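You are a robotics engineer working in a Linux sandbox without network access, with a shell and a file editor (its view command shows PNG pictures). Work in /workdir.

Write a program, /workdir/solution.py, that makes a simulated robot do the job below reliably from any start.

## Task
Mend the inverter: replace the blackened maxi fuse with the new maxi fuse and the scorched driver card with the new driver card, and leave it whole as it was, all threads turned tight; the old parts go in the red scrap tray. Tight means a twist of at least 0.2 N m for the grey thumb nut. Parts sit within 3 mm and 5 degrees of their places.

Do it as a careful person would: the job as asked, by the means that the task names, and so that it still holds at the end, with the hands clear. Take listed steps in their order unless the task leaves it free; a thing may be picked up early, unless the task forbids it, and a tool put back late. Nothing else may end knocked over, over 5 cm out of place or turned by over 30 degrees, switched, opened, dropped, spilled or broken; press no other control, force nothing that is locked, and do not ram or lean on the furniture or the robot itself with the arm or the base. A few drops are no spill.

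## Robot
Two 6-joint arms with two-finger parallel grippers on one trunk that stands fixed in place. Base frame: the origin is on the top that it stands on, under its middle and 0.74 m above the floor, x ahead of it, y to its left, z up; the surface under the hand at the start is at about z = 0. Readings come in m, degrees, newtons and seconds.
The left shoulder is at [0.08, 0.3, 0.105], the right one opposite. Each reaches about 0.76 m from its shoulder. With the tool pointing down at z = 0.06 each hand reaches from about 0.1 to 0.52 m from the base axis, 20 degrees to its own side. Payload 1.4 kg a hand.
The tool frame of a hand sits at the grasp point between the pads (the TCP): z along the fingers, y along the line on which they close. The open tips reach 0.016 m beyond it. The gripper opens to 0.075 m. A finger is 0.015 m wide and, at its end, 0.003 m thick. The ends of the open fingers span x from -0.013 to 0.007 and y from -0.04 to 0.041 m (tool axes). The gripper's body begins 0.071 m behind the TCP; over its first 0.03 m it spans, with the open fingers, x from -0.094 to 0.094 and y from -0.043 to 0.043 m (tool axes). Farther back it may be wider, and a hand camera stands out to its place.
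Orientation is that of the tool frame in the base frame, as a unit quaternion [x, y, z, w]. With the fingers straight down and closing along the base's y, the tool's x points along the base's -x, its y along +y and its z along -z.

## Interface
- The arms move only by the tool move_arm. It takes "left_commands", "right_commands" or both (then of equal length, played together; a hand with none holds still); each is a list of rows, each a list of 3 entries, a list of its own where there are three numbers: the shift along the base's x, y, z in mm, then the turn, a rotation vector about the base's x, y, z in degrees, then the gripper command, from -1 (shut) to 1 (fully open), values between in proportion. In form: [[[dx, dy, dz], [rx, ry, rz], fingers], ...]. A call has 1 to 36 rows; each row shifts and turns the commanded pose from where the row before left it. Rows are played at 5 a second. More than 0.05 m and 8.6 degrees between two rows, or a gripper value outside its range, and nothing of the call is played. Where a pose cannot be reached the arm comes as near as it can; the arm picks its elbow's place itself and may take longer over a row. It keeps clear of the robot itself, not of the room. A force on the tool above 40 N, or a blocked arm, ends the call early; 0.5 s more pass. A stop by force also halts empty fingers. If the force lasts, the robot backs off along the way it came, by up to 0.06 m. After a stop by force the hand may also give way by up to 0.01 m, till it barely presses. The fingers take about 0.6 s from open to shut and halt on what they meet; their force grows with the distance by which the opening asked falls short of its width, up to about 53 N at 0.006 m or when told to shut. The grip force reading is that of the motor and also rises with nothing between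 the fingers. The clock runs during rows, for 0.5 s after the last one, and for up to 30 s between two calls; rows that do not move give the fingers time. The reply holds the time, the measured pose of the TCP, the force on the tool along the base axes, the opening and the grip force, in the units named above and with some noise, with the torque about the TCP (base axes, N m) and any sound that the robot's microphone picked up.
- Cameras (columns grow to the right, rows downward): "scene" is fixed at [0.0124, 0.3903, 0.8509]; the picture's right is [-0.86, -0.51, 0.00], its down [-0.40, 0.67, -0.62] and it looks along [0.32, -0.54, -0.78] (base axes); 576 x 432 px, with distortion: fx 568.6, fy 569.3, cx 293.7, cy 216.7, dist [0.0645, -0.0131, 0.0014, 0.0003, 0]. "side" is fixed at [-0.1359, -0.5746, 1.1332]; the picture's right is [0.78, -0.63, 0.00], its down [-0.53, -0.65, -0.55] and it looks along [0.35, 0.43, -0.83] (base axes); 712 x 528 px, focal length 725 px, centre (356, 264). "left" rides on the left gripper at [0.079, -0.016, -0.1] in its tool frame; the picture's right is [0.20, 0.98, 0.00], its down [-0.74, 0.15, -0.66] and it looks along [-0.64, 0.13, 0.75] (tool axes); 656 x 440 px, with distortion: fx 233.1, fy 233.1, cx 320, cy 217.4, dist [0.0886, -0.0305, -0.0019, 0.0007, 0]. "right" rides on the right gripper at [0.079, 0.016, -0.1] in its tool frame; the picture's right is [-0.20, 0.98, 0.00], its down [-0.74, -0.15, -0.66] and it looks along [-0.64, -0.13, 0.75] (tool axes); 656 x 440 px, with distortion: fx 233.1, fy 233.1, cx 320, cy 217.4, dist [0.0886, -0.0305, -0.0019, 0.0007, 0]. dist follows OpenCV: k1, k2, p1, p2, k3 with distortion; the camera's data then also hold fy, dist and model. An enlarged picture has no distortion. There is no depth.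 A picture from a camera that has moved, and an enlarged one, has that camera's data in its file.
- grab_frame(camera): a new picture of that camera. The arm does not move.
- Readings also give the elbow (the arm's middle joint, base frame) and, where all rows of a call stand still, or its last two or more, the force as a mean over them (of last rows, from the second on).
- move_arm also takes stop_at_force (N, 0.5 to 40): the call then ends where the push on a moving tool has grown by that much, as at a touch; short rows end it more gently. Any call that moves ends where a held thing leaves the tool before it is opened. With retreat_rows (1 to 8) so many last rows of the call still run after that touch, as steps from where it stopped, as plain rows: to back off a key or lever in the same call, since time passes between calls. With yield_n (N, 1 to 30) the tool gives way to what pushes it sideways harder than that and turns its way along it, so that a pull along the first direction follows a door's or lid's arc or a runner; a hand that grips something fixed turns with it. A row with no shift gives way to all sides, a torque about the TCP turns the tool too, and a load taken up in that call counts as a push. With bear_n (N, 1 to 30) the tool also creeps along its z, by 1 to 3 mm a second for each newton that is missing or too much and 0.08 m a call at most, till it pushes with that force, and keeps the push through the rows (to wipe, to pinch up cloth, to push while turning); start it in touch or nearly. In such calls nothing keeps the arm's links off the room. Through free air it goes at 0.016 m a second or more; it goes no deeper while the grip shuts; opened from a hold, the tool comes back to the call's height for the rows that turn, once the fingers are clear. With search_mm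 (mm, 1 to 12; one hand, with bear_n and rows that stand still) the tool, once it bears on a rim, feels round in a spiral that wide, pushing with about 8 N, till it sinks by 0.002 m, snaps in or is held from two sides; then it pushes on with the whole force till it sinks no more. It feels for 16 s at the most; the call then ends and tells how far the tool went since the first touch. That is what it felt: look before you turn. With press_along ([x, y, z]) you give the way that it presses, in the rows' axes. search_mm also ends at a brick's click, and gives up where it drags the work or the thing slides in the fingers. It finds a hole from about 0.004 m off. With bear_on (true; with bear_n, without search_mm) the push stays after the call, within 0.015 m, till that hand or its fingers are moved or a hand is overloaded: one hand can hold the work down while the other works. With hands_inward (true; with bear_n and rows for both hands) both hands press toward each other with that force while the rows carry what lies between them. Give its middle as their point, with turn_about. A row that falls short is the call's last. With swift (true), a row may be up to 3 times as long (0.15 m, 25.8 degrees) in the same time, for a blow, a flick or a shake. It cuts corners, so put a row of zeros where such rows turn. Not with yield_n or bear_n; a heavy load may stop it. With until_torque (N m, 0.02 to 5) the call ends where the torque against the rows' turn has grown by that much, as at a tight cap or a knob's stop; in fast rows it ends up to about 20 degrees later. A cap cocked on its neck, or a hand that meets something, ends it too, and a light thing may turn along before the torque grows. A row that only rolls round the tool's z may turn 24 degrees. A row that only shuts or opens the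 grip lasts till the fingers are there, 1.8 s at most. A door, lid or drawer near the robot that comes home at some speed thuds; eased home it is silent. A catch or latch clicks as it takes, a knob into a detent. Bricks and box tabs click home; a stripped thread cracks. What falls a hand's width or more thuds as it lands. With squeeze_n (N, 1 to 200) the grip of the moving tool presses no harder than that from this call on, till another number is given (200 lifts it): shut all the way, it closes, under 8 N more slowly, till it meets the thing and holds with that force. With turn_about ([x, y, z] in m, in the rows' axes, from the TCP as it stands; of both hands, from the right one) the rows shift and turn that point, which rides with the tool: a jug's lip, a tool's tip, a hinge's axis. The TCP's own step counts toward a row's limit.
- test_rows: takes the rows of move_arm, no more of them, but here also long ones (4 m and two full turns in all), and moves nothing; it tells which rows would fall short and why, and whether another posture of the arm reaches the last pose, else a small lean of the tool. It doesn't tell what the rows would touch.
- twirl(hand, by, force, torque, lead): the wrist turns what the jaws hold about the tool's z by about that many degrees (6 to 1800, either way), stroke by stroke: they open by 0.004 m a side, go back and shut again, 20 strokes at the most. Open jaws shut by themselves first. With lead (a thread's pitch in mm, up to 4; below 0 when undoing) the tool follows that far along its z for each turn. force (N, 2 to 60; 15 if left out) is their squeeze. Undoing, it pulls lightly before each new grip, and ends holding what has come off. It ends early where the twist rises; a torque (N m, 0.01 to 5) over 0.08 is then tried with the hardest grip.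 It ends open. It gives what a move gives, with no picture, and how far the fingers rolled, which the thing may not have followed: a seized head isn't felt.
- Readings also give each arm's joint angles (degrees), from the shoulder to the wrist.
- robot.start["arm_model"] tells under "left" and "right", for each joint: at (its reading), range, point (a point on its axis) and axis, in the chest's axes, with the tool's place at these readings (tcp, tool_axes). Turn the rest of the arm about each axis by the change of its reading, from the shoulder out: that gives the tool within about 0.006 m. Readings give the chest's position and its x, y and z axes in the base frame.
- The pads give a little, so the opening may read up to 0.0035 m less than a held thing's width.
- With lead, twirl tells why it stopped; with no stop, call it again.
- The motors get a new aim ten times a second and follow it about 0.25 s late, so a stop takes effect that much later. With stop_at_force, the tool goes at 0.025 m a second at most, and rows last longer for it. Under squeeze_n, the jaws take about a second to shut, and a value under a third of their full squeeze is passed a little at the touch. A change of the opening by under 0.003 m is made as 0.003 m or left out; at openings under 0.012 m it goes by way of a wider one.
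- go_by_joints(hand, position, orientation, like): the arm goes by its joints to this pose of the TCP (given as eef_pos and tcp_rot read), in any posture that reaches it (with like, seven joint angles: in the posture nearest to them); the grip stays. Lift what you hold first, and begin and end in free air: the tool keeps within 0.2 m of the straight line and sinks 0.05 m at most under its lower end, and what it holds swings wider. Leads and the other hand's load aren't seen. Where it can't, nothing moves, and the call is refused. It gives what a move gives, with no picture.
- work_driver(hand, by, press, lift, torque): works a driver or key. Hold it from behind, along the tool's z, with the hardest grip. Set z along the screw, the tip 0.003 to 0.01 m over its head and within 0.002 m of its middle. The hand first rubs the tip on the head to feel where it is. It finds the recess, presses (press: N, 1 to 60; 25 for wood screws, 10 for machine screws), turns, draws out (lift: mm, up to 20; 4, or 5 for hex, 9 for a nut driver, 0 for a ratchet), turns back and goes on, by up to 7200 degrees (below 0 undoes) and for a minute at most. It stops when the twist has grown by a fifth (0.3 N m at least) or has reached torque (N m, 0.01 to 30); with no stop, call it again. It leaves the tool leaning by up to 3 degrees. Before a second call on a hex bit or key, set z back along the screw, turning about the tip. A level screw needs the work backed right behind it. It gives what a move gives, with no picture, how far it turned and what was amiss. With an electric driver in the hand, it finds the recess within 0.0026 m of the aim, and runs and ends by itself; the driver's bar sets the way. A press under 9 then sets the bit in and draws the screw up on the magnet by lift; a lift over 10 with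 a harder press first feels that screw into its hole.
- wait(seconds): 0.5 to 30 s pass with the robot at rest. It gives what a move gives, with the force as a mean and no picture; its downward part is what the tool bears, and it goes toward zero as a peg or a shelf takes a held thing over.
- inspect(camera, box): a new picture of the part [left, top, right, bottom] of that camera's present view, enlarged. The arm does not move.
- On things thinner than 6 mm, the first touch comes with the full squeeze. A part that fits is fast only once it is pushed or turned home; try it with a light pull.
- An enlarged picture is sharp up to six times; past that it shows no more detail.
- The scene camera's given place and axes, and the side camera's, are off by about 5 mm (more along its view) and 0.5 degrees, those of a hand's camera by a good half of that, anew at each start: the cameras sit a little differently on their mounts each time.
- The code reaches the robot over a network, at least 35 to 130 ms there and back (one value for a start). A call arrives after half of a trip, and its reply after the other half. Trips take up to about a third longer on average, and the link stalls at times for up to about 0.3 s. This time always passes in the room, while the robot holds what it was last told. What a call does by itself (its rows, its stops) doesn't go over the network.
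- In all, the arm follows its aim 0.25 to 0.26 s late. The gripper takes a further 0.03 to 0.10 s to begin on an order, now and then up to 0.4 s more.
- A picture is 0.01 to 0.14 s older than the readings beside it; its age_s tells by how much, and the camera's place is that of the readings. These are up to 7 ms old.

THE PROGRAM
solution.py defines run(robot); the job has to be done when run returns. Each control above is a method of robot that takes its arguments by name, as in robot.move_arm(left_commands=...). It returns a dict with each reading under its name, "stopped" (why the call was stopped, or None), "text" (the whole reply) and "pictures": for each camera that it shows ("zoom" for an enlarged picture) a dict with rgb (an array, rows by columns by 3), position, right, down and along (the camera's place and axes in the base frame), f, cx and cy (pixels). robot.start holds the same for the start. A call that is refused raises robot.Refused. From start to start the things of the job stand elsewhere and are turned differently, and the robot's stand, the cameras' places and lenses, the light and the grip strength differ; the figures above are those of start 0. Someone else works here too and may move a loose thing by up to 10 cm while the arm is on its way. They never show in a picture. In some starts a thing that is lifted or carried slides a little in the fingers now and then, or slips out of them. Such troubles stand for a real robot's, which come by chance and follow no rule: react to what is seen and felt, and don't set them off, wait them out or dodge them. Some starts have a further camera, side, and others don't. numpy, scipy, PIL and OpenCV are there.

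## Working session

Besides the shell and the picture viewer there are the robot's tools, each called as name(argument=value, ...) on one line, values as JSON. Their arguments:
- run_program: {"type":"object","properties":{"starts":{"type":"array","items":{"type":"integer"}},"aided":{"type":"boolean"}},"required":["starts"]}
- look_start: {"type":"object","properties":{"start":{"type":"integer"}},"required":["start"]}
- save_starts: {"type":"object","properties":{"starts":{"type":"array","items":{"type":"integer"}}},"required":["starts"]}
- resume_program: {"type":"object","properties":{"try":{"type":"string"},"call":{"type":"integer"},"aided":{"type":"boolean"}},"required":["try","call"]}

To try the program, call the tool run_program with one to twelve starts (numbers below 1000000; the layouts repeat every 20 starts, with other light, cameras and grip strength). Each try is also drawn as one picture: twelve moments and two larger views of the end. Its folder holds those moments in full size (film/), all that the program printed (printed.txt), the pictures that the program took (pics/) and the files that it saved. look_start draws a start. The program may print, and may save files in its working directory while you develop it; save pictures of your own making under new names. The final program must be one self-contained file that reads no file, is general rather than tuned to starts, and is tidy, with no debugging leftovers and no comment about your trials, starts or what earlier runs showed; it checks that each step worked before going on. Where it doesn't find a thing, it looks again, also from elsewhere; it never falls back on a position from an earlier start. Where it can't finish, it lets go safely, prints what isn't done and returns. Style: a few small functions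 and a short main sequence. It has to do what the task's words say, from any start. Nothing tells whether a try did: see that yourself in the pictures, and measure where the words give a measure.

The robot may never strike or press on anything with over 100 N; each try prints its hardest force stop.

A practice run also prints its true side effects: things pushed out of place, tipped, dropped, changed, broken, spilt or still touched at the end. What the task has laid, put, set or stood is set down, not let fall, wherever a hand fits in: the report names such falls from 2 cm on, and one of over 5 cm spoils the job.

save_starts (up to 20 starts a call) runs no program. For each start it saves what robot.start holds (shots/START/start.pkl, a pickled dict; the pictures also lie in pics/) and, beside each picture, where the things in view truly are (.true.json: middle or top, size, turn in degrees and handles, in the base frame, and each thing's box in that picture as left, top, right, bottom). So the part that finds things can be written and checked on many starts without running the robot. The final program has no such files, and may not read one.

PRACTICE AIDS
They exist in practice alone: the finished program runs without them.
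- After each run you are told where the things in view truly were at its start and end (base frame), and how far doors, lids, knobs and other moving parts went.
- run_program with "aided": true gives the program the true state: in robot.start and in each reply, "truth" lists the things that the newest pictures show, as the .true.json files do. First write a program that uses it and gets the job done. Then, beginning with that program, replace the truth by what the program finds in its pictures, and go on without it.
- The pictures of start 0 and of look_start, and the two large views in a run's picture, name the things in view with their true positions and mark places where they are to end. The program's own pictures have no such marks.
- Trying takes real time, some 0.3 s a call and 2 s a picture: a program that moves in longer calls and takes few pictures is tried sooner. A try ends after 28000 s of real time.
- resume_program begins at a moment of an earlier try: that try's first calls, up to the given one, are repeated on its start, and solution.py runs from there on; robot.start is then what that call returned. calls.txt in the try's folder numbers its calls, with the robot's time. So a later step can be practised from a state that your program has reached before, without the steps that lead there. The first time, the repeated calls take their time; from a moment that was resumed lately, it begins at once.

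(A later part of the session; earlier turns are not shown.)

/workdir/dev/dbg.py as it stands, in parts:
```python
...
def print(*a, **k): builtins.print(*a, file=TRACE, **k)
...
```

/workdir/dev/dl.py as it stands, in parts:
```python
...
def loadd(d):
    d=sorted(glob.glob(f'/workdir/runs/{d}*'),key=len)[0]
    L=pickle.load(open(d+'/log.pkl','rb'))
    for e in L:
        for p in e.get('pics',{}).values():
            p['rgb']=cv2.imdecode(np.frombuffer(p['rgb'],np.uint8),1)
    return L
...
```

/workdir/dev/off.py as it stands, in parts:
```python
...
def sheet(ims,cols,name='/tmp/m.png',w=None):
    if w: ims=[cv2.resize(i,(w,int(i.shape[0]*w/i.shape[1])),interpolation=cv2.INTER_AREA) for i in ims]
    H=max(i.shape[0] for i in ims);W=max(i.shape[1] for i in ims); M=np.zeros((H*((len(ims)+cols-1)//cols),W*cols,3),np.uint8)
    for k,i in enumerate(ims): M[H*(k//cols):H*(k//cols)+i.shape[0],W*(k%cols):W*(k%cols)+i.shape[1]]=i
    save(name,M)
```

```bash
cd /workdir && cat dev/parts.py dev/new.py dev/dbg.py dev/e12.py
```

```text
# ---------------------------------------------------------------- the fuse and the card


def corners(x, y, top, bottom):
    return np.array([(a, b, c) for a in (-x, x) for b in (-y, y) for c in (top, bottom)], float)


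def tab(left, right, top, bottom):
    points = [(0, left, top), (0, left, bottom), (0, right, bottom), (0, right, top)]
    return np.vstack([line(points[k], points[k + 1], 1, .7) for k in range(3)])


class Part:
    """A plug-in part. Its frame is at the middle of its top and has the inverter's axes once it is plugged in."""

    def __init__(self, name, hues, blocks, tabs, lean, seat):
        self.name, self.hues, self.lean, self.seat = name, hues, lean, np.array(seat)
        self.blocks = [corners(*block) for block in blocks]
        self.wires = np.vstack([line(block[k], block[k | bit], 1, .7) for block in self.blocks
                                for k in range(8) for bit in (1, 2, 4) if not k & bit])
        self.tabs = np.vstack([tab(*sides) for sides in tabs])
        self.thickness, self.width = 2 * self.blocks[0][-1, :2]
        self.length, self.middle = -self.tabs[:, 2].min(), Z * self.blocks[-1][-1, 2] / 2

    def mask(self, picture):
        return tinted(picture, self.hues, .33)

    def silhouette(self, picture, view):
        shape = np.zeros(picture.rgb.shape[:2], np.float32)
        for block in self.blocks:
            cv2.fillConvexPoly(shape, cv2.convexHull(np.int32(16 * picture.pixels(apply(view, block)))), 1, shift=4)
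        return shape

    def refine(self, picture, frame, spread, reaches=(24, 12, 6, 4, 3)):
        """Fit the outline to the part's colour; returns the pose and the share of the outline that agrees."""
        colour, smooth = blur(self.mask(picture).astype(np.float32), 1), blur(picture.rgb, 1)

        def match(view, reach):
            pixels, normals, seen = outline(picture, view, self.wires)
            inner = sample(self.silhouette(picture, view), pixels[:, None] + normals[:, None] * [[-2], [2]])
            side = inner[:, 0] - inner[:, 1]
            seen &= abs(side) > .9
            offsets, match.total = np.arange(-reach, reach + .1, .5), seen.sum()
            across = pixels[:, None] + normals[:, None] * offsets[:, None]
            profile = -np.gradient(sample(colour, across), axis=1) * side[:, None]
            if reach < 5:
                profile = norm(np.gradient(sample(smooth, across), axis=1), axis=2) * (profile.max(1) > .04)[:, None] / 20
            offset, strong = peaks(profile, offsets, .06)
            return self.wires[seen & strong, :3], (pixels + normals * offset[:, None])[seen & strong], normals[seen & strong]

        change, _, count = fit(picture, inv(picture.frame) @ frame, np.diag(np.square(spread)), match, reaches, 1)
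        return frame @ twist(change), count / max(match.total, 1)

    def tabs_seen(self, picture, frame):
        """How clearly the picture has edges where the blades or tabs would be."""
        pixels, normals, seen = outline(picture, inv(picture.frame) @ frame, self.tabs)
        across = sample(np.log(blur(picture.rgb, 1) + 20), pixels[:, None] + normals[:, None] * np.arange(-4, 5)[:, None])
        return (np.minimum(norm(np.diff(across, axis=1), axis=2).max(1), .08) * seen).mean() / .08

    def flat(self, place, yaw, face):
        """The pose of the part at rest with its middle at a place; face is 1 with its x up and -1 with it down."""
        return pose(place, turn(Z * yaw) @ turn(Y * face * (self.lean - 90))) @ pose(-self.middle)

    def lying(self, picture):
        """The pose of the part where it lies flat, or None."""
        count, labels, stats, centres = cv2.connectedComponentsWithStats(self.mask(picture).astype(np.uint8))
        if count < 2:
            return None
        best, found = 1 + stats[1:, 4].argmax(), []
        blob, middle = labels == best, resting(picture, centres[best], 4.5)
        for face in (-1, 1):
            for start in (0, 180):
                frame = min((self.flat(middle, yaw, face) for yaw in range(start, start + 180, 6)),
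                            key=lambda frame: abs(self.silhouette(picture, inv(picture.frame) @ frame) - blob).sum())
                frame, share = self.refine(picture, frame, [4, 8, 8, 10, 3, 3])
                found.append((share + 2 * self.tabs_seen(picture, frame), frame))
        self.score, frame = max(found, key=lambda entry: entry[0])
        middle = apply(frame, self.middle)
        return shifted(frame, resting(picture, picture.project(middle), 4.5) - middle) if self.score > 1.7 else None

    def track(self, picture, frame, spread):
        """The part's pose where it is seen near an expected one, or None."""
        shape = self.silhouette(picture, inv(picture.frame) @ frame)
        padded = np.pad(self.mask(picture).astype(np.float32), 200)
        shift = np.array(cv2.minMaxLoc(cv2.matchTemplate(padded, blur(shape, 4), cv2.TM_CCORR))[3]) - 200
        depth = apply(inv(picture.frame) @ frame, self.middle)[2]
        frame, self.score = self.refine(picture, shifted(frame, picture.frame[:3, :2] @ (shift * depth / picture.focal)), spread)
        return frame if self.score > .3 else None


def ground(place):
    """Height of the board or the table under something that lies at a place."""
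    return float(np.interp(max(abs(place[0] - 50) - 165, abs(place[1]) - 385), [0, 20], [8, 0]))


def resting(picture, pixel, height):
    """The point at a pixel that lies a height above the ground."""
    return picture.on_level(pixel, ground(picture.on_level(pixel, height + 4)[0]) + height)[0]


FUSE = Part('fuse', (14, 40), [(4.45, 14.6, 0, -2.9), (4.25, 14.05, 0, -21.5)], [(-12, -4, -22, -34), (4, 12, -22, -34)], 0, (-24, 30, 54))
CARD = Part('card', (95, 165), [(5.7, 24.8, -.3, -8.7), (.6, 25.2, -8, -32.2)], [(-18, -8, -32, -40), (-4, 18, -32, -40)], 10, (-22, -24, 61))

# ---------------------------------------------------------------- the new parts

STUDS = np.array([(-51, 86, 0), (51, 86, 0), (-51, -86, 0), (51, -86, 0)], float)
GROUND = [Box((0, 0), (900, 900), -7), Box((50, 0), (162, 382), 2), Box((330, 0), (90, 300), 99)]
HOLDERS = [Box((x, y), half, 22) for x in (-62, 177) for y, half in ((-165, (9, 19)), (-240, (5, 25)))]
CHASSIS = ([Box((0, 5), (63, 104), 32), Box((8, 0), (42, 65), 62)] + [Box(stud, (5, 5), 88) for stud in STUDS]
           + [Box((0, y), (4, 4), 76) for y in (-58, 58)])


def hover(hand, place, obstacles):
    """Look down on a place, with the board in view if that can be."""
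    toward = heading(np.array([50, np.clip(place[1], -250, 250), 0]) - place + 60 * X)
    options = [(abs(wrap(yaw - toward)) / 30 + height / 25, 75, [hand.eased(tool((*place[:2], level), yaw)) for level in (height, SAFE)])
               for yaw in hand.bearing(place) + np.arange(-100, 101, 20) for height in (75, 105, SAFE)]
    hand.opening(75)
    hand.travel(hand.choose(options, obstacles, 20)[1][0])
    return hand.locate()


def pinches(part, lie):
    """Ways to pinch a lying part. The cheapest are by its width with its top away from the camera."""
    for yaw, size, downs, cost in ((0, part.width, part.pinch, 0), (180, part.width, part.pinch, 0),
                                   (90, part.length, [part.length / 2], 1.5), (-90, part.length, [part.length / 2], 1.5)):
        for (rank, down), pitch, play, depth in itertools.product(enumerate(downs), (25, 12, 0, -10, -17, -25, -33), (14, 8), (3.5, 1.5)):
            tip = apply(lie, -Z * down)
            tip[2] = max(apply(lie, -Z * (down if size == part.width else part.length))[2] - depth, ground(tip) + .3)
            grip = tool(tip, heading(lie[:3, 2]) + yaw, pitch) @ pose((-3.5, 0, -16))
            ready = yaw == 0 and pitch == 25
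            extra = rank / 2 + (14 - play) / 8 + (3.5 - depth) / 4 + (0 if ready else 1.5 + abs(pitch) / 50)
            yield cost + extra, size + play, [grip, shifted(grip, 40 * Z)], size, ready


def better_place(hand, part, lie, grip, width, obstacles):
    """A tool pose that lays the held part where it can be pinched the right way."""
    options = []
    for x in range(130, 331, 25):
        for y in range(-300, 1, 30):
            spot = apply(hand.base, (x, y, 0))
            spot[2] = ground(spot) + 4.5
            if abs(spot[0] + 122) > 35 and min(box.distance(spot) for box in obstacles[len(GROUND):]) > 38:
                for turned in range(-90, 91, 15):
                    laid = part.flat(spot, hand.bearing(spot) + turned + 180 * (lie[2, 0] > 0), np.sign(lie[2, 0]))
                    cost = norm([x - 220, y + 160]) / 100 + abs(turned) / 100
                    options.append((cost, width, [shifted(frame, 6 * Z) for frame in (laid @ inv(lie) @ grip, next(pinches(part, laid))[2][0])]))
    return shifted(hand.choose(options, obstacles, 7)[1][0], -6 * Z)


def take_lying(hand, part, near, obstacles):
    for attempt in range(5):
        hover(hand, near, obstacles)
        hand.robot.tag = 'lying'; lie = part.lying(hand.zoom(near, 45)); hand.robot.tag = ''
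        print('lie', untwist(lie), part.score, hand.count, truth(hand.robot, TRUE[part.name]))
        near = apply(lie, part.middle)
        width, (grip, above), size, ready = hand.choose(pinches(part, lie), obstacles, 5)
        print('grip', untwist(inv(lie) @ grip), width, size, ready, hand.gap)
        hand.opening(width + 10); hand.rise(SAFE); hand.travel(above); look(hand)
        hand.robot.tag = 'lying'; again = part.lying(hand.zoom(near, 40)); hand.robot.tag = ''
        print('again', untwist(inv(lie) @ again), part.score)
        move = apply(again, part.middle) - near
        lie, grip = shifted(lie, move), shifted(grip, move)
        hand.opening(width); hand.glide(shifted(grip, 20 * Z)); hand.settle(shifted(grip, 20 * Z), 1, 1.5)
        hand.glide(grip, 5); hand.settle(grip, 1.2, 2); show(hand, 'down', grip); held = inv(hand.true()) @ lie
        hand.jaws(0); show(hand, 'shut', grip); hand.glide(shifted(grip, 50 * Z))
        if abs(hand.width - size + 1) > 3:
            print('missed'); hand.jaws(width); continue
        if ready:
            hand.robot.tag = 'given'; frame = hand.true() @ held
            seen = part.track(hand.zoom(apply(frame, part.middle), 35), frame, [3, 1, 3, 1, 6, 1]); hand.robot.tag = ''
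            print('held', untwist(inv(frame) @ seen), part.score)
            return inv(hand.true()) @ seen
        down = better_place(hand, part, lie, grip, width, obstacles)
        hand.travel(shifted(down, 25 * Z)); look(hand); hand.glide(shifted(down, -Z), 5); show(hand, 'laid', down); hand.jaws(width)
        near = apply(down @ inv(grip) @ lie, part.middle)
        hand.glide(shifted(down, 40 * Z))


def hand_over(giver, taker, part, held):
    giver.travel(giver.base @ tool((175, -50, 110), 100, 55)); look(giver); show(giver, 'giver')
    frame = giver.true() @ held
    if part is FUSE and frame[2, 0] < 0:
        frame = frame @ pose(rotation=turn(Z * 180))
    taker.opening(part.thickness + 14)
    for back in (55, 25):
        grip = frame @ part.grip
        stand = shifted(grip, frame[:3, 2] * back)
        taker.travel(stand, 170) if back == 55 else taker.glide(stand)
        show(taker, 'stand', stand); look(taker)
        taker.robot.tag = 'take'; HANDS['left'].errors_frame = frame; seen = part.track(taker.zoom(apply(frame, part.middle), 45), frame, [4, 4, 4, 3, 3, 3]); taker.robot.tag = ''
        print('seen', untwist(frame), untwist(inv(frame) @ seen), part.score); frame = seen
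    grip = frame @ part.grip
    taker.settle(shifted(grip, frame[:3, 2] * 25), 1, 1.5); taker.glide(grip, 5); taker.settle(grip, 1, 1.5); show(taker, 'in', grip)
    giver.robot.tag = 'both'; giver.zoom(frame[:3, 3], 50); giver.robot.tag = ''
    taker.jaws(0); show(taker, 'shut', grip); giver.jaws(part.width + 16); show(giver, 'open')
    giver.glide(giver.true() @ pose(-45 * Z)); show(giver, 'back'); show(taker, 'has', grip)
    giver.robot.tag = 'both'; giver.zoom(frame[:3, 3], 50); taker.robot.tag = 'hand'; taker.zoom(apply(frame, part.middle), 30); giver.robot.tag = ''
TRUE = {'fuse': 'new maxi fuse', 'card': 'new driver card'}
FUSE.pinch, CARD.pinch = (16, 11, 6), (7.5,)
FUSE.grip, CARD.grip = tool((0, 1, 3), -90, 12), tool((0, 3, 3), -90, 12)

# ---- development only
import pickle, time
np.set_printoptions(precision=2, suppress=True, linewidth=200)
LOG = []
HANDS = {}
class Spy:
    def __init__(s, robot):
        s._r = robot; s.start = robot.start; s.Refused = robot.Refused; s.n = 0; s.tag = ''; s.last = robot.start
    def __getattr__(s, name):
        def call(**kw):
            r = getattr(s._r, name)(**kw); s.n += 1
            if 'time' in r: s.last = r
            e = {k: v for k, v in r.items() if k != 'pictures'}
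            e['pics'] = {c: dict(p, rgb=cv2.imencode('.png', p['rgb'])[1].tobytes()) for c, p in r.get('pictures', {}).items()}
            e.update(real=time.time(), call=name, kw=kw, n=s.n, tag=s.tag, hands={k: dict(true=h.true(), mount=h.mount, q=h.q, width=h.width, errors=h.errors, command=h.command, sag=h.sag) for k, h in HANDS.items()})
            LOG.append(e)
            return r
        return call
def extra(r):
    return [l for l in r['text'].split('\n') if not l.startswith(('time', 'left_', 'right_', 'chest')) and 'allow a turn' not in l]
def show(h, note='', target=None):
    T = h.true(); s = f'{h.robot.n} {note} {h.name[0]} p{T[:3,3]} z{np.degrees(T[:2,2])}'
    if target is not None: s += f' e{(T[:3,3]-target[:3,3])} {angles(T[:3,:3]@target[:3,:3].T)}'
    print(s, 'F', h.force, 'T', h.torque, 'w %.1f' % h.width, h.reply[h.name+'_finger_force'], (h.reply['stopped'] or '')[:90], [l for l in extra(h.reply) if not l.startswith('stop')] or '')
def thing(robot, name):
    return [t for t in robot.last.get('truth', []) if t['name'] == name]
def hstate(): return {k: {a: b for a, b in h.__dict__.items() if a not in ('robot', 'lens', 'reply')} for k, h in HANDS.items()}
MARKS = {}; JOB = {}
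def mark(robot, label=''):
    MARKS[robot.n] = pickle.dumps((hstate(), JOB)); print('mark', robot.n, label)
def dump(robot):
    MARKS[robot.n] = pickle.dumps((hstate(), JOB))
    pickle.dump(LOG, open('log.pkl', 'wb')); pickle.dump(MARKS, open('marks.pkl', 'wb'))
def resume(robot, run, n):
    import glob
    robot = Spy(robot); robot.n = n
    hs, job = pickle.loads(pickle.load(open(glob.glob(f'/workdir/runs/{run}*')[0] + '/marks.pkl', 'rb'))[n]); JOB.update(job)
    for k in hs:
        h = HANDS[k] = Hand.__new__(Hand); h.__dict__.update(hs[k]); h.robot = robot
        h.lens = Picture(robot._r.grab_frame(camera=k)['pictures'][k]); robot.n += 1; h.read(robot.start)
    return robot, HANDS['left'], HANDS['right']
def setup(robot):
    robot = Spy(robot)
    world, camera, count = find_board(Picture(robot.start['pictures']['scene']))
    JOB['camera'] = camera
    if 'truth' in robot.start:
        c = np.array(thing(robot, 'inverter chassis')[0]['centre']) * 1000 - [0, 6, 0]
        JOB['origin'] = np.array((round(c[0] / 25) * 25, round(c[1] / 25) * 25, 0))
    for n in ('left', 'right'):
        h = HANDS[n] = Hand(robot, n); h.placed = inv(world) @ h.foot
    return robot, HANDS['left'], HANDS['right']
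def look(h, note='fix'):
    p = h.locate(); print(h.robot.n, note, h.name[0], h.count, h.surprise); return p
def truth(robot, name, start=False):
    h = HANDS['left']; o = JOB.get('origin', -(h.placed @ inv(h.foot))[:3, 3])
    return [np.round(1000 * np.array(t.get('centre', t.get('top'))) - o, 1).tolist() + [t['yaw'], t.get('tilt')] for t in (thing(robot, name) or [t for t in robot.start.get('truth', []) if t['name'] == name])]
import builtins
TRACE = open('trace.txt', 'w', buffering=1) if __name__ != 'offline' else None
def print(*a, **k): builtins.print(*a, file=TRACE, **k)
def say(*a): builtins.print(*a); print(*a)

def run(robot):
    robot, L, R = setup(robot)
    try:
        for h in (R, L):
            h.swing(h.base @ tool((300, -380 * h.side, 130), -50 * h.side)); print('cal', h.calibrate(), h.cal); h.opening(75)
            h.swing(h.base @ tool((330, -250 * h.side, 150), 10 * h.side)); look(h)
        t = truth(robot, 'red scrap tray')[0]
        obs = GROUND + HOLDERS + [Box((0, 5), (63, 104), 97), Box(t[:3], (65, 45), 33, t[3])]
        for k, part in enumerate((FUSE, CARD)):
            p = np.array(truth(robot, TRUE[part.name])[0][:3]); mark(robot, part.name)
            held = take_lying(R, part, p, obs); JOB['held'] = held; mark(robot, 'picked')
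            hand_over(R, L, part, held); mark(robot, 'handed')
            R.swing(R.base @ tool((250, -250, 140), 10))
            f = tool((-30, 170 + 70 * k, 8 + part.length + 3), -90, 12)
            L.travel(shifted(f, 15 * Z)); look(L); robot.tag = 'hand'; L.zoom(L.place - 15 * Z, 30); robot.tag = ''; L.glide(f); L.jaws(40); L.rise(SAFE)
    except Exception:
        import traceback; say(traceback.format_exc()[-600:])
    finally: dump(robot)
```

```bash
cd /workdir && sed -n 292,375p dev/core.py; cat dev/job1.py dev/off.py dev/dl.py mont.py mk.sh
```

```text
def patches(picture, mask, height):
    """The patches of a mask, each as the points of its rim on a level, the largest first."""
    rims = cv2.findContours(mask.astype(np.uint8), cv2.RETR_EXTERNAL, cv2.CHAIN_APPROX_NONE)[0]
    rims = [picture.on_level(rim, height)[:, :2].astype(np.float32) for rim in rims
            if len(rim) > 12 and (picture.rays(rim) @ picture.frame[2, :3]).max() < -.2]
    return sorted(rims, key=cv2.contourArea, reverse=True)

# ---------------------------------------------------------------- keeping clear


class Box:
    """An upright box that the hands keep clear of."""

    def __init__(self, middle, half, top, yaw=0):
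        self.view, self.half = inv(pose((*middle[:2], top - 100), turn(Z * yaw))), np.array([*half, 100])

    def distance(self, points):
        beyond = abs(apply(self.view, points)) - self.half
        return norm(np.maximum(beyond, 0), axis=-1) + np.minimum(beyond.max(-1), 0)


class Rod:
    def __init__(self, ends, radius):
        self.start, self.axis, self.radius = ends[0], ends[1] - ends[0], radius

    def distance(self, points):
        along = np.clip((points - self.start) @ self.axis / (self.axis @ self.axis), 0, 1)
        return norm(points - self.start - along[:, None] * self.axis, axis=1) - self.radius


@functools.lru_cache
def hand_shape(width):
    """Points on the fingers, the body and the camera, in the tool's frame."""
    points = [(82 + x, y, -108 + z) for x in (-18, 18) for y in (-30, 0, 30) for z in (-18, 18)]
    points += [(x, 0, -110) for x in range(15, 70, 12)]
    points += [(x, y, z) for x in (-94, -44, 7) for y in (-43, 0, 43) for z in range(-71, -240, -28)]
    for z in np.r_[16:-90:-8]:
        back = np.interp(-z, [-16, 0, 20, 45, 65], [0, 13, 35, 58, 100])
        thick = np.interp(-z, [-16, 0, 20, 45, 65, 85], [3, 6, 10, 22, 32, 45])
        points += [(x, side * (width / 2 + y), z) for x in np.linspace(-back, 7, 2 + int(back / 12))
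                   for y in (0, thick) for side in (-1, 1)]
    return np.array(points)

# ---------------------------------------------------------------- a hand


class Failed(Exception):
    """A step that did not work."""


class Hand:
    """One arm, moved by true poses in the inverter's frame.

    The motors' readings are mapped to true poses by a Kalman filter that each picture of the board updates. Its
    state is the joints' offsets, a twist at the foot, a twist at the tool, and a local twist that fades with travel.
    """
    SPREAD = np.r_[[2.5] * 6, 10, 10, 5, 1, 1, 1.5, 3, 3, 4, .5, .5, .5, 1.2, 1.2, 1.2, .25, .25, .25]

    def __init__(self, robot, name):
        self.robot, self.name, self.side = robot, name, 1 if name == 'right' else -1
        self.foot = pose((60, -300 * self.side, 105))
        self.placed = self.foot
        self.errors, self.doubt = np.zeros(24), np.diag(self.SPREAD ** 2)
        self.sag, self.slack, self.grip, self.q = np.zeros(6), np.zeros(6), 1., None
        self.read(robot.start)
        self.command = self.q
        self.lens = Picture(robot.start['pictures'][name])
        self.mount = inv(self.foot @ forward(self.side, self.q)) @ self.lens.frame

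    def read(self, reply):
        self.reply = reply
        reading = pose(1000 * np.array(reply[self.name + '_eef_pos']),
                       Rotation.from_quat(reply[self.name + '_tcp_rot']).as_matrix())
        before, self.q = self.q, inverse(self.side, inv(self.foot) @ reading)
        self.width = 1000 * reply[self.name + '_width']
        self.force = np.array(reply[self.name + '_wrist_force'])
        self.torque = np.array(reply[self.name + '_ft_torque'])
        if before is not None:
            self.slack = np.clip(self.slack + self.q - before, -PLAY, PLAY)
            keep = np.r_[np.ones(18), np.full(6, np.exp(-norm(self.q - before) / 120))]
            self.errors = self.errors * keep
            self.doubt = self.doubt * np.outer(keep, keep) + np.diag((1 - keep ** 2) * self.SPREAD ** 2)

    def true(self, q=None, errors=None):

STUDS = np.array([(-51, 86, 0), (51, 86, 0), (-51, -86, 0), (51, -86, 0)], float)
FIXED = [Box((0, 5), (62, 104), 97), Box((0, 0), (8, 43), 104), Box((-62, -167), (10, 21), 24), Box((-62, -243), (8, 28), 24),
         Box((177, -167), (10, 21), 24), Box((177, -243), (8, 28), 24), Box((138, 245), (40, 50), 22)]
RESERVED = [Box((-12, 245), (62, 97), 1), Box((138, 245), (46, 72), 1)]

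def parking(hand, stud, loose):
    spots = np.array([(x, y, 8) for x in range(-95, 181, 10) for y in range(-365, 366, 10)], float)
    reach = norm(spots[:, :2] - hand.placed[:2, 3], axis=1)
    free = np.all([box.distance(spots) > 28 for box in FIXED + RESERVED] + [box.distance(spots) > 42 for box in loose], 0)
    cost = norm(spots - stud, axis=1) + 4 * np.maximum(abs(reach - 310) - 90, 0)
    for spot in spots[free][np.argsort(cost[free])]:
        frame = tool(spot + Z * 20, hand.bearing(spot))
        if clearance(frame, 46, FIXED + loose) > 10 and hand.room(frame) > 3:
            return spot
    raise Failed('no place')

def unscrew(h, stud):
    place = stud + Z * 100
    first, last = h.span(place)
    h.opening(44); h.travel(tool(stud + Z * SAFE, h.bearing(stud))); look(h)
    h.swing(tool(stud + Z * 122, first)); look(h); h.settle(tool(stud + Z * 122, first), 1.5, 1.5)
    h.glide(tool(place, first), 6); h.settle(tool(place, first), 1.2, 1.5); show(h, 'down')
    aim = place
    for k in range(16):
        height = h.place[2]
        path = h.circling(tool(place, first), last - first, .6)
        commands = h.commands(path)
        h.opening(22); h.play(commands + [commands[-1] + h.strain(path[-1], Z * 7)], first=1, rest=1, swift=True)
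        print(k, h.place - place, h.force, '%.1f' % h.width, h.reply[h.name + '_finger_force'], h.reply['time'], h.reply['stopped'] or '', end=' ')
        if h.place[2] > height + 5: break
        place = place + Z * .6; aim = aim + Z * .6
        h.opening(44); h.follow(h.circling(tool(aim, last), first - last), first=1, rest=1, swift=True); print(h.place - place)
        aim = aim - .7 * (h.place - place)
    h.rise(SAFE)

def put_nut(h, spot):
    f = tool(spot + Z * 50, h.bearing(spot)); h.travel(f); look(h); h.settle(f, 2, 1.5)
    h.glide(tool(spot + Z * 16, h.bearing(spot)), 5); show(h, 'set'); h.jaws(44); h.rise(SAFE)

def home(h):
    h.travel(h.placed @ inv(h.foot) @ tool((150, -500 * h.side, 150), -65 * h.side, 10))

def handle_grip(h, frames):
    """Heading and pitch that reach all these places."""
    best = max(((min(8, *(h.room(tool(p, yaw, pitch)) for p in frames)) - .1 * abs(pitch - 10), yaw, pitch) for yaw in (-90, 90) for pitch in range(0, 41, 5)))
    print('grip', best)
    return best[1:]

def lift_off(h, top, lift, spot, drop, thick):
    yaw, pitch = handle_grip(h, [top, top + Z * lift, spot + Z * (top[2] + lift), spot + Z * (top[2] - drop)])
    f = tool(top, yaw, pitch)
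    h.opening(thick + 20); h.travel(shifted(f, Z * 30)); look(h); h.settle(shifted(f, Z * 30), 1); h.zoom(top, 110); h.glide(f, 6); look(h); h.settle(f, 1); h.zoom(top, 50)
    h.jaws(0); show(h, 'gripped'); h.glide(shifted(f, Z * lift), 5); show(h, 'lifted', shifted(f, Z * lift)); h.settle(shifted(f, Z * lift), 2, 1.5); print(h.sag); look(h)
    g = tool(spot + Z * (top[2] + lift), yaw, pitch); h.glide(g, 20); g = tool(spot + Z * (top[2] - drop + 15), yaw, pitch); h.glide(g); look(h); h.settle(g, 2, 1.5)
    h.glide(shifted(g, -Z * 19), 4); show(h, 'set', g); h.jaws(thick + 20); h.rise(SAFE); look(h)

import sys; sys.path.insert(0,'/workdir/dev')
from core import *
from dl import loadd, save
import pickle, json, glob
def shot(i):
    s=pickle.load(open(f'/workdir/shots/{i}/start.pkl','rb'))
    th={}
    for f in glob.glob(f'/workdir/shots/{i}/pics/*.true.json'):
        for t in json.load(open(f))['things']: th.setdefault(t['name'],t)
    return s,th
def pic(e):
    cam,d=next(iter(e['pics'].items())); p=Picture(d); name=e['kw'].get('camera')
    if name in e['hands']: h=e['hands'][name]; p.frame=h['true']@h['mount']
    return p
def draw(p,pts,col=(0,255,0),im=None,k=1):
    im=cv2.resize(p.rgb.astype(np.uint8),None,fx=k,fy=k,interpolation=cv2.INTER_CUBIC) if im is None else im
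    for x,y in (p.project(pts)+.5)*k-.5:
        if abs(x)<5000 and abs(y)<5000: cv2.circle(im,(int(round(x*16)),int(round(y*16))),12,col,-1,cv2.LINE_AA,4)
    return im
def sheet(ims,cols,name='/tmp/m.png',w=None):
    if w: ims=[cv2.resize(i,(w,int(i.shape[0]*w/i.shape[1])),interpolation=cv2.INTER_AREA) for i in ims]
    H=max(i.shape[0] for i in ims);W=max(i.shape[1] for i in ims); M=np.zeros((H*((len(ims)+cols-1)//cols),W*cols,3),np.uint8)
    for k,i in enumerate(ims): M[H*(k//cols):H*(k//cols)+i.shape[0],W*(k%cols):W*(k%cols)+i.shape[1]]=i
    save(name,M)
import pickle, numpy as np, cv2, glob, sys
sys.path.insert(0,'/workdir/dev')
def load(run):
    d=glob.glob(f'/workdir/runs/{run:03d}_*')[0]
    L=pickle.load(open(d+'/log.pkl','rb'))
    for e in L:
        for p in e.get('pics',{}).values():
            if isinstance(p.get('rgb'),bytes): p['rgb']=cv2.imdecode(np.frombuffer(p['rgb'],np.uint8),1)
    return L
def proj(p,X):
    R=np.array([p['right'],p['down'],p['along']]); U,_,V=np.linalg.svd(R); R=U@V
    c=(X-p['position'])@R.T; x=c[...,0]/c[...,2]; y=c[...,1]/c[...,2]
    if 'dist' in p:
        k1,k2,p1,p2,k3=p['dist']; r=x*x+y*y; k=1+k1*r+k2*r*r
        x,y=x*k+2*p1*x*y+p2*(r+2*x*x),y*k+p1*(r+2*y*y)+2*p2*x*y
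    return np.stack([p['f']*x+p['cx'],p.get('fy',p['f'])*y+p['cy']],-1)
def save(name,rgb): cv2.imwrite(name,np.ascontiguousarray(rgb[...,::-1]))
def loadd(d):
    d=sorted(glob.glob(f'/workdir/runs/{d}*'),key=len)[0]
    L=pickle.load(open(d+'/log.pkl','rb'))
    for e in L:
        for p in e.get('pics',{}).values():
            p['rgb']=cv2.imdecode(np.frombuffer(p['rgb'],np.uint8),1)
    return L
np.set_printoptions(precision=2, suppress=True, linewidth=200)
import sys
from PIL import Image, ImageDraw
def mont(files,out,cols=3,w=None):
    ims=[Image.open(f).convert('RGB') for f in files]
    if w: ims=[im.resize((w,int(im.height*w/im.width)),Image.LANCZOS) for im in ims]
    W=max(i.width for i in ims);H=max(i.height for i in ims)
    rows=(len(ims)+cols-1)//cols
    M=Image.new('RGB',(W*cols,H*rows))
    d=ImageDraw.Draw(M)
    for k,im in enumerate(ims):
        M.paste(im,(W*(k%cols),H*(k//cols)))
        d.text((W*(k%cols)+3,H*(k//cols)+3),files[k].split('/')[-1],fill=(255,255,0))
    M.save(out)
if __name__=='__main__':
    cols=int(sys.argv[1]); w=int(sys.argv[2]) or None
    mont(sys.argv[3:],'/tmp/m.png',cols,w)
#!/bin/bash
# usage: mk.sh files... -> solution.py
cd /workdir; : > solution.py
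for f in "$@"; do sed '/^if __name__==/,$d' $f >> solution.py; done
```

```bash
cd /workdir && for s in 22 25 31; do echo == $s; cut -c1-260 runs/016_start$s/trace.txt; done
```

```text
== 22
cal True [ 3.89  2.31 -4.6   0.31 -0.12  0.03]
9 fix r 173 [ 2.74  4.46 -3.22  0.06 -3.07  0.44]
cal True [ 3.39 -1.01 -1.3   0.01 -0.24  0.03]
18 fix l 288 [0.74 4.7  0.85 0.4  4.6  1.07]
mark 18 fuse
lie [-107.06 -173.82   12.19   29.27  -87.95   25.67] 2.921787471078628 159 [[-93.0, -164.0, 13.0, -56.0, 90]]
grip [  12.86    0.42  -11.47    1.62 -100.34    1.35] 43.2 29.2 False 5.0
27 fix r 234 [ 2.02  1.12 -0.62 -0.05  0.07 -0.29]
again [   0.91    0.69   -0.02   -7.73   -1.51 -178.03] 2.6865243431809662
39 down r p[-101.39 -170.49   36.66] z[7.8  4.44] e[-3.11 -3.42 11.28] [-2.5   1.96  0.42] F [ -7.7 -11.   12.8] T [ 1.82 -1.03  0.02] w 42.5 0.1  
40 shut r p[-104.05 -162.78   35.68] z[6.77 5.47] e[-5.77  4.3  10.29] [-1.67  2.83  1.98] F [-5.5 -3.3 12.5] T [ 0.48 -0.53  0.18] w 0.0 31.8  
missed
lie [-107.5  -172.24   12.44   26.63  -87.52   27.29] 2.8787876403693 120 [[-94.0, -162.0, 13.0, -56.0, 90]]
grip [  12.88   -0.12  -11.17   -0.48 -101.67   -0.39] 43.2 29.2 False 5.0
52 fix r 226 [ 0.5  -0.1  -0.75 -0.19  0.09 -0.15]
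again [  0.61   0.29   0.35   5.    -0.17 178.93] 2.6602332008828364
71 down r p[ -98.68 -163.77   32.56] z[9.47 7.66] e[0.14 2.15 7.18] [0.84 0.29 0.65] F [-2.1 -3.9  4.2] T [ 0.75 -0.29 -0.01] w 43.3 0.1 stopped in row 3 (right hand): the force on the tool passed its limit at 41 N (the reading 
72 shut r p[ -98.98 -164.17   33.09] z[9.42 7.59] e[-0.16  1.75  7.71] [0.77 0.34 0.65] F [-0.7 -2.8  1.4] T [-0.01  0.06  0.08] w 27.7 58.1  
77 fix r 157 [-3.78  0.05  2.03 -0.28  0.06  0.23]
78 laid r p[ -37.98 -303.73   29.45] z[-1.36  8.18] e[29.2   5.41  4.07] [-0.54 -6.27 -2.11] F [-2.   5.3 34. ] T [-0.27  0.17 -0.09] w 27.7 58.3  
lie [ -22.81 -318.39   12.36   16.26   90.87  -31.49] 2.876922838504498 116 [[-40.0, -310.0, 15.0, 59.0, 90]]
grip [-12.24  -2.18 -19.75  -5.65  64.07   9.  ] 43.2 29.2 True 5.0
90 fix r 76 [ 0.32 -0.59  0.65  0.44 -0.15 -0.13]
again [ 0.54 -2.92  2.66  2.04  0.67 -0.94] 2.83916060074226
102 down r p[ -38.94 -310.94   25.24] z[ 20.53 -12.22] e[-0.23  1.12  0.19] [-0.03  0.44  0.14] F [-1.6  1.9  4.6] T [-0.01 -0.02 -0.07] w 43.7 0.7  
103 shut r p[ -38.44 -311.26   24.97] z[ 20.59 -12.21] e[ 0.27  0.79 -0.08] [0.02 0.33 0.02] F [-2.1  1.3  4.2] T [-0.01 -0.02  0.  ] w 27.7 57.9  
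Traceback (most recent call last):
  File "solution.py", line 914, in run
    held = take_lying(R, part, p, obs); JOB['held'] = held; mark(robot, 'picked')
  File "solution.py", line 873, in take_lying
    print('held', untwist(inv(frame) @ seen), part.score)
                          ~~~~~~~~~~~^~~~~~
ValueError: matmul: Input operand 1 does not have enough dimensions (has 0, gufunc core with signature (n?,k),(k,m?)->(n?,m?) requires 1)

== 25
cal True [-0.35 -2.02 -2.34  0.52  0.31  0.03]
9 fix r 193 [-13.   -12.69   0.86   2.05   3.88  -4.99]
cal True [ 0.25  1.37  2.77 -0.17 -0.24  0.04]
18 fix l 223 [-15.12  -3.97   0.82  -0.21  -0.32   1.94]
mark 18 fuse
lie [-192.42 -135.11    3.57    3.19   94.93    0.53] 2.8482756236503866 42 [[-202.0, -148.0, 5.0, 88.0, 90]]
grip [-12.11   0.48 -20.66   1.19  60.01  -2.06] 43.2 29.2 True 5.0
26 fix r 17 [ -8.03  -9.03 -15.72   2.7   -6.42  -0.53]
again [ -0.48  -0.92   1.89  -2.34  -1.55 179.21] 2.807142618724278
39 down r p[-210.64 -137.97   25.63] z[23.9  -2.24] e[-0.58 -2.61  8.19] [-1.85  0.34  0.24] F [-5.3 -7.4 20. ] T [ 0.22 -0.07  0.12] w 42.2 0.0  ["right hand out of reach, approached as far as the arm can: row 1 (row 1: the arm would meet the robot's body; sh
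40 shut r p[-210.59 -131.9    25.46] z[23.83 -1.25] e[-0.53  3.46  8.03] [-0.75  0.42  0.25] F [-4.6 -5.2 18.2] T [ 0.06 -0.02  0.1 ] w 28.1 54.0  
held [-2.52 -5.5   1.77 -0.1   4.56 -1.33] 0.48760330578512395
mark 42 picked
46 fix r 62 [ 9.46 -1.66  4.22  1.7   3.84 -0.49]
46 giver r p[-150.17  -97.28   81.09] z[-3.8  44.85] F [ 1.6 -1.3  2.4] T [-0.11  0.03 -0.1 ] w 28.1 54.0  
49 stand l p[-149.26  -22.32  108.59] z[ -4.68 -54.96] e[ 7.18 -8.86 17.81] [-1.45 -2.37 -0.11] F [-1.4 -0.8  3.7] T [0.09 0.   0.06] w 23.2 0.0  
50 fix l 65 [ 6.12 -0.16  4.56 -1.72  3.22  3.61]
seen [-150.63  -68.48   73.35  -52.28  -58.24  -70.07] [ 16.55   7.41 -16.53  -0.09  -1.73  -1.24] 0.3473684210526316
52 stand l p[-140.05  -61.52   92.48] z[ -4.44 -55.05] e[ 2.71 -0.29  0.81] [-0.15 -1.14  0.55] F [-1.2  5.1  2.7] T [ 0.19 -0.11 -0.02] w 23.2 0.1  
53 fix l 58 [ 4.72  3.94  7.26  1.41 -0.27 -1.18]
seen [-140.47  -88.09   84.04  -53.03  -60.28  -70.55] [-1.7  -4.74 -8.38 -0.5  -2.59  0.25] 0.5296803652968036
71 in l p[-131.44  -93.66   88.22] z[ -2.18 -56.04] e[12.14 -0.48  7.44] [-1.26 -2.8   3.  ] F [-1.7 19.2 15.2] T [ 2.53 -2.27  1.52] w 22.6 0.1  
73 shut l p[-151.1  -103.41   99.5 ] z[ -9.39 -55.79] e[ -7.52 -10.22  18.71] [-3.87 -0.3  -3.86] F [ 2.5 10.8 13.2] T [ 1.49 -1.75  0.65] w 0.0 41.9  
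74 open r p[-148.28 -109.65   71.85] z[-2.22 42.74] F [ 0.6 -2.6  2.1] T [ 0.09 -0.15  0.05] w 45.1 1.3  
75 back r p[-131.5  -160.63   70.78] z[ 2.61 41.53] F [-2.1  1.5 -4.3] T [ 0.07 -0.04  0.04] w 44.9 0.1  
75 has l p[-151.1  -103.41   99.5 ] z[ -9.39 -55.79] e[ -7.52 -10.22  18.71] [-3.87 -0.3  -3.86] F [ 2.5 10.8 13.2] T [ 1.49 -1.75  0.65] w 0.0 41.9  
mark 77 handed
82 fix l 71 [ 3.01 -2.96 -3.    0.29  0.39 -0.43]
mark 86 card
lie [ -86.18 -276.52   14.45  -73.58  -57.1   -82.1 ] 2.90909067067233 127 [[-91.0, -297.0, 12.0, 167.0, 80]]
grip [  12.82   -0.2    -9.55 -105.33    0.83  145.06] 63.6 49.6 True 5.0
96 fix r 118 [ 2.01 -4.29  3.67  0.18 -0.48 -0.1 ]
again [-2.57  3.02  0.1  -0.76 -9.23 -1.52] 2.822016744525886
115 down r p[ -87.98 -288.06   26.82] z[ 5.2  23.48] e[-2.   -0.46  0.8 ] [-0.06  0.56 -0.15] F [-5.5 -1.2 14. ] T [-0.28 -0.12 -0.19] w 63.3 0.0  
116 shut r p[ -85.43 -288.11   26.33] z[ 5.81 23.56] e[ 0.56 -0.51  0.3 ] [ 0.04 -0.08 -0.22] F [-2.3 -1.4 14.4] T [-0.23  0.24  0.02] w 49.2 53.7  
held [ 2.34 -1.58  3.33 -1.15 -0.31 -0.2 ] 0.6686046511627907
mark 118 picked
122 fix r 60 [ 1.06  0.44  0.28  0.27 -0.12  0.32]
122 giver r p[-163.34 -103.23  106.92] z[-8.25 45.87] F [ 1.5 -1.9  3.4] T [0.   0.04 0.06] w 49.2 54.1  
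125 stand l p[-244.2   -21.94  114.22] z[-23.77 -40.46] e[-72.73  17.2  -26.05] [ 7.37 24.31 -7.3 ] F [-1.3  0.3  1.7] T [ 0.09  0.11 -0.03] w 25.0 0.0  
126 fix l 0 [-0. -0.  0. -0. -0. -0.]
seen [-166.29  -85.71  105.96  -37.32  -44.46  -73.61] [18.16  0.23  2.14  0.57 -0.61  1.38] 0.7515527950310559
128 stand l p[-238.95  -53.15  106.76] z[-23.47 -40.16] e[-73.18  18.46 -31.39] [ 8.57 24.03 -7.97] F [ 0.1  3.8 -2.6] T [ 0.08  0.12 -0.01] w 25.0 0.0  
129 fix l 0 [-0. -0.  0.  0. -0. -0.]
seen [-164.48  -94.55  121.87  -37.71  -44.73  -71.94] [-0.78 -0.92 -1.69 -0.05 -0.05 -0.06] 0.7951807228915663
139 in l p[-163.04  -92.91  122.48] z[ -3.23 -47.05] e[-0.3  -0.26  0.51] [0.09 0.14 0.12] F [-1.6 -2.1  0.7] T [ 0.06 -0.06  0.02] w 25.1 0.3  
141 shut l p[-163.64  -90.12  118.48] z[ -3.37 -46.53] e[-0.9   2.53 -3.49] [1.   0.5  0.19] F [ 0.3 -0.3  0.1] T [-0.09 -0.19 -0.14] w 11.3 54.1  
142 open r p[-163.7  -103.49  104.11] z[-8.01 45.73] F [ 1.7 -0.9  2.6] T [-0.03  0.05  0.05] w 65.2 0.0  
143 back r p[-156.2  -150.17  127.39] z[-6.91 46.4 ] F [-1.1  2.4 -4.3] T [ 0.   -0.09 -0.11] w 65.2 0.1  
143 has l p[-163.64  -90.12  118.48] z[ -3.37 -46.53] e[-0.9   2.53 -3.49] [1.   0.5  0.19] F [ 0.3 -0.3  0.1] T [-0.09 -0.19 -0.14] w 11.3 54.1  
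mark 145 handed
150 fix l 115 [-2.24 -0.95  2.01 -0.01  0.3  -0.09]
== 31
cal True [ 7.26 -0.27 -7.6   0.25 -0.04  0.03]
9 fix r 168 [-5.34 -5.2   0.33  1.19  0.18 -0.7 ]
cal True [ 0.61 -3.47  2.26 -0.48 -0.53  0.04]
18 fix l 249 [-3.41 -6.25  1.4   1.42 -1.96 -5.83]
mark 18 fuse
lie [ -37.53 -181.25   12.79   53.91  -76.16   55.79] 2.820432268656217 116 [[-33.0, -165.0, 13.0, -19.0, 90]]
grip [ 12.02  -3.56 -16.68 -70.56 -70.19  68.33] 48.0 34.0 False 5.0
26 fix r 118 [-0.2  -0.1  -0.52  0.05 -0.12  0.22]
again [ 0.4  -0.54  0.46  0.15  2.2  -0.2 ] 2.651666796370728
30 down r p[ -28.79 -167.5    25.15] z[-0.62 -0.36] e[-0.45 -0.56  0.77] [-0.36  0.62  0.43] F [-4.9 -4.3  1.4] T [ 0.09 -0.03 -0.03] w 48.0 0.2  
31 shut r p[ -26.73 -166.31   24.85] z[-0.12 -0.06] e[1.6  0.63 0.48] [-0.06  0.12  0.53] F [-3.  -3.7  1. ] T [ 0.02  0.01 -0.03] w 32.4 55.5  
36 fix r 90 [-0.33 -0.02 -0.09  0.05  0.   -0.37]
37 laid r p[-179.59 -137.38   16.22] z[-0.31 -1.2 ] e[ 0.48  2.09 -0.29] [ 0.33 -0.04  0.19] F [-1.8  0.6  6.9] T [ 0.01 -0.09  0.08] w 32.4 56.0  
lie [-166.98 -126.03    4.45  -50.58   79.46   49.62] 2.7900618583636176 112 [[-175.0, -142.0, 5.0, 155.0, 90]]
grip [-12.46  -0.11 -19.65  -0.3   64.74   0.47] 43.2 29.2 True 5.0
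48 fix r 65 [ 1.68  0.77 -0.97  0.1   0.32 -0.07]
again [0.24 1.04 0.03 0.19 1.34 0.27] 2.879194392453904
52 down r p[-176.03 -143.78   17.31] z[10.36 21.64] e[ 0.36 -0.57  0.31] [-0.18  0.19 -0.22] F [ 0.5 -2.8  9.1] T [-0.02  0.05 -0.13] w 43.0 0.1  
53 shut r p[-175.87 -142.43   17.02] z[10.42 21.89] e[0.51 0.78 0.01] [ 0.07  0.08 -0.11] F [ 1.  -4.4  6.4] T [-0.04  0.12  0.  ] w 27.6 56.4  
held [-0.44 -1.24 -1.4   1.27  1.35 -0.03] 0.625
mark 55 picked
59 fix r 69 [-0.07  0.62 -0.29 -0.48  0.18 -0.07]
59 giver r p[-151.83  -95.19  109.33] z[-8.06 46.04] F [-0.1  0.6  2.9] T [-0.15  0.06 -0.04] w 27.6 55.5  
62 stand l p[-162.41  -22.12  133.81] z[ -4.34 -50.29] e[-0.36  0.44 -1.51] [ 0.59  0.26 -0.13] F [1.7 0.9 3.2] T [0.06 0.16 0.01] w 23.3 0.0  
63 fix l 0 [ 0.  0. -0.  0. -0. -0.]
seen [-155.11  -73.16  107.83  -43.24  -50.81  -72.78] [11.61  7.09 -8.71  0.7   0.31 -0.22] 0.6666666666666666
65 stand l p[-150.39  -57.17  117.9 ] z[ -3.75 -49.74] e[-1.11  3.54 -9.47] [ 1.43  0.57 -0.04] F [-0.7  4.7 -2. ] T [ 0.08  0.   -0.07] w 23.3 0.1  
66 fix l 7 [-2.83 -0.37 -2.93  2.19 -2.73 -3.01]
Traceback (most recent call last):
  File "solution.py", line 915, in run
    hand_over(R, L, part, held); mark(robot, 'handed')
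    ~~~~~~~~~^^^^^^^^^^^^^^^^^^
  File "solution.py", line 893, in hand_over
    print('seen', untwist(frame), untwist(inv(frame) @ seen), part.score); frame = seen
                                          ~~~~~~~~~~~^~~~~~
ValueError: matmul: Input operand 1 does not have enough dimensions (has 0, gufunc core with signature (n?,k),(k,m?)->(n?,m?) requires 1)
```

```bash
cd /workdir && export PYTHONPATH=$PYTHONPATH:/workdir/dev && cat > /tmp/v1.py <<'E'
from off import *
import sys
run=sys.argv[1]; lo,hi=int(sys.argv[2]),int(sys.argv[3]); w=int(sys.argv[4]) if len(sys.argv)>4 else 480
L=loadd(run); ims=[]
for e in L:
    if e['pics'] and lo<=e['n']<=hi and e['call'] in('grab_frame','inspect'):
        im=next(iter(e['pics'].values()))['rgb'].copy(); cv2.putText(im,f"{e['n']} {e['kw'].get('camera')} {e['tag']}",(5,22),0,.8,(255,255,0),2); ims.append(im)
sheet(ims,int(sys.argv[5]) if len(sys.argv)>5 else 4,w=w); print(len(ims))
E
python3 /tmp/v1.py 016_start22 19 110 480; sed -n 20,45p runs/016_start22/calls.txt | cut -c1-200
```

```text
14
20 18.8 s move_arm
21 18.8 s grab_frame
22 19.0 s inspect
23 20.9 s move_arm
24 21.6 s move_arm
25 23.4 s move_arm
26 25.4 s move_arm
27 25.5 s grab_frame
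28 25.6 s inspect
29 27.4 s move_arm
30 28.6 s move_arm
31 30.4 s move_arm
32 31.6 s move_arm
33 32.8 s move_arm
34 33.9 s move_arm
35 35.1 s move_arm
36 36.3 s move_arm
37 37.5 s move_arm
38 38.5 s move_arm
39 39.6 s move_arm
40 40.8 s move_arm
41 42.8 s move_arm
42 44.0 s move_arm
43 45.8 s move_arm
44 47.4 s move_arm
45 49.2 s move_arm
```

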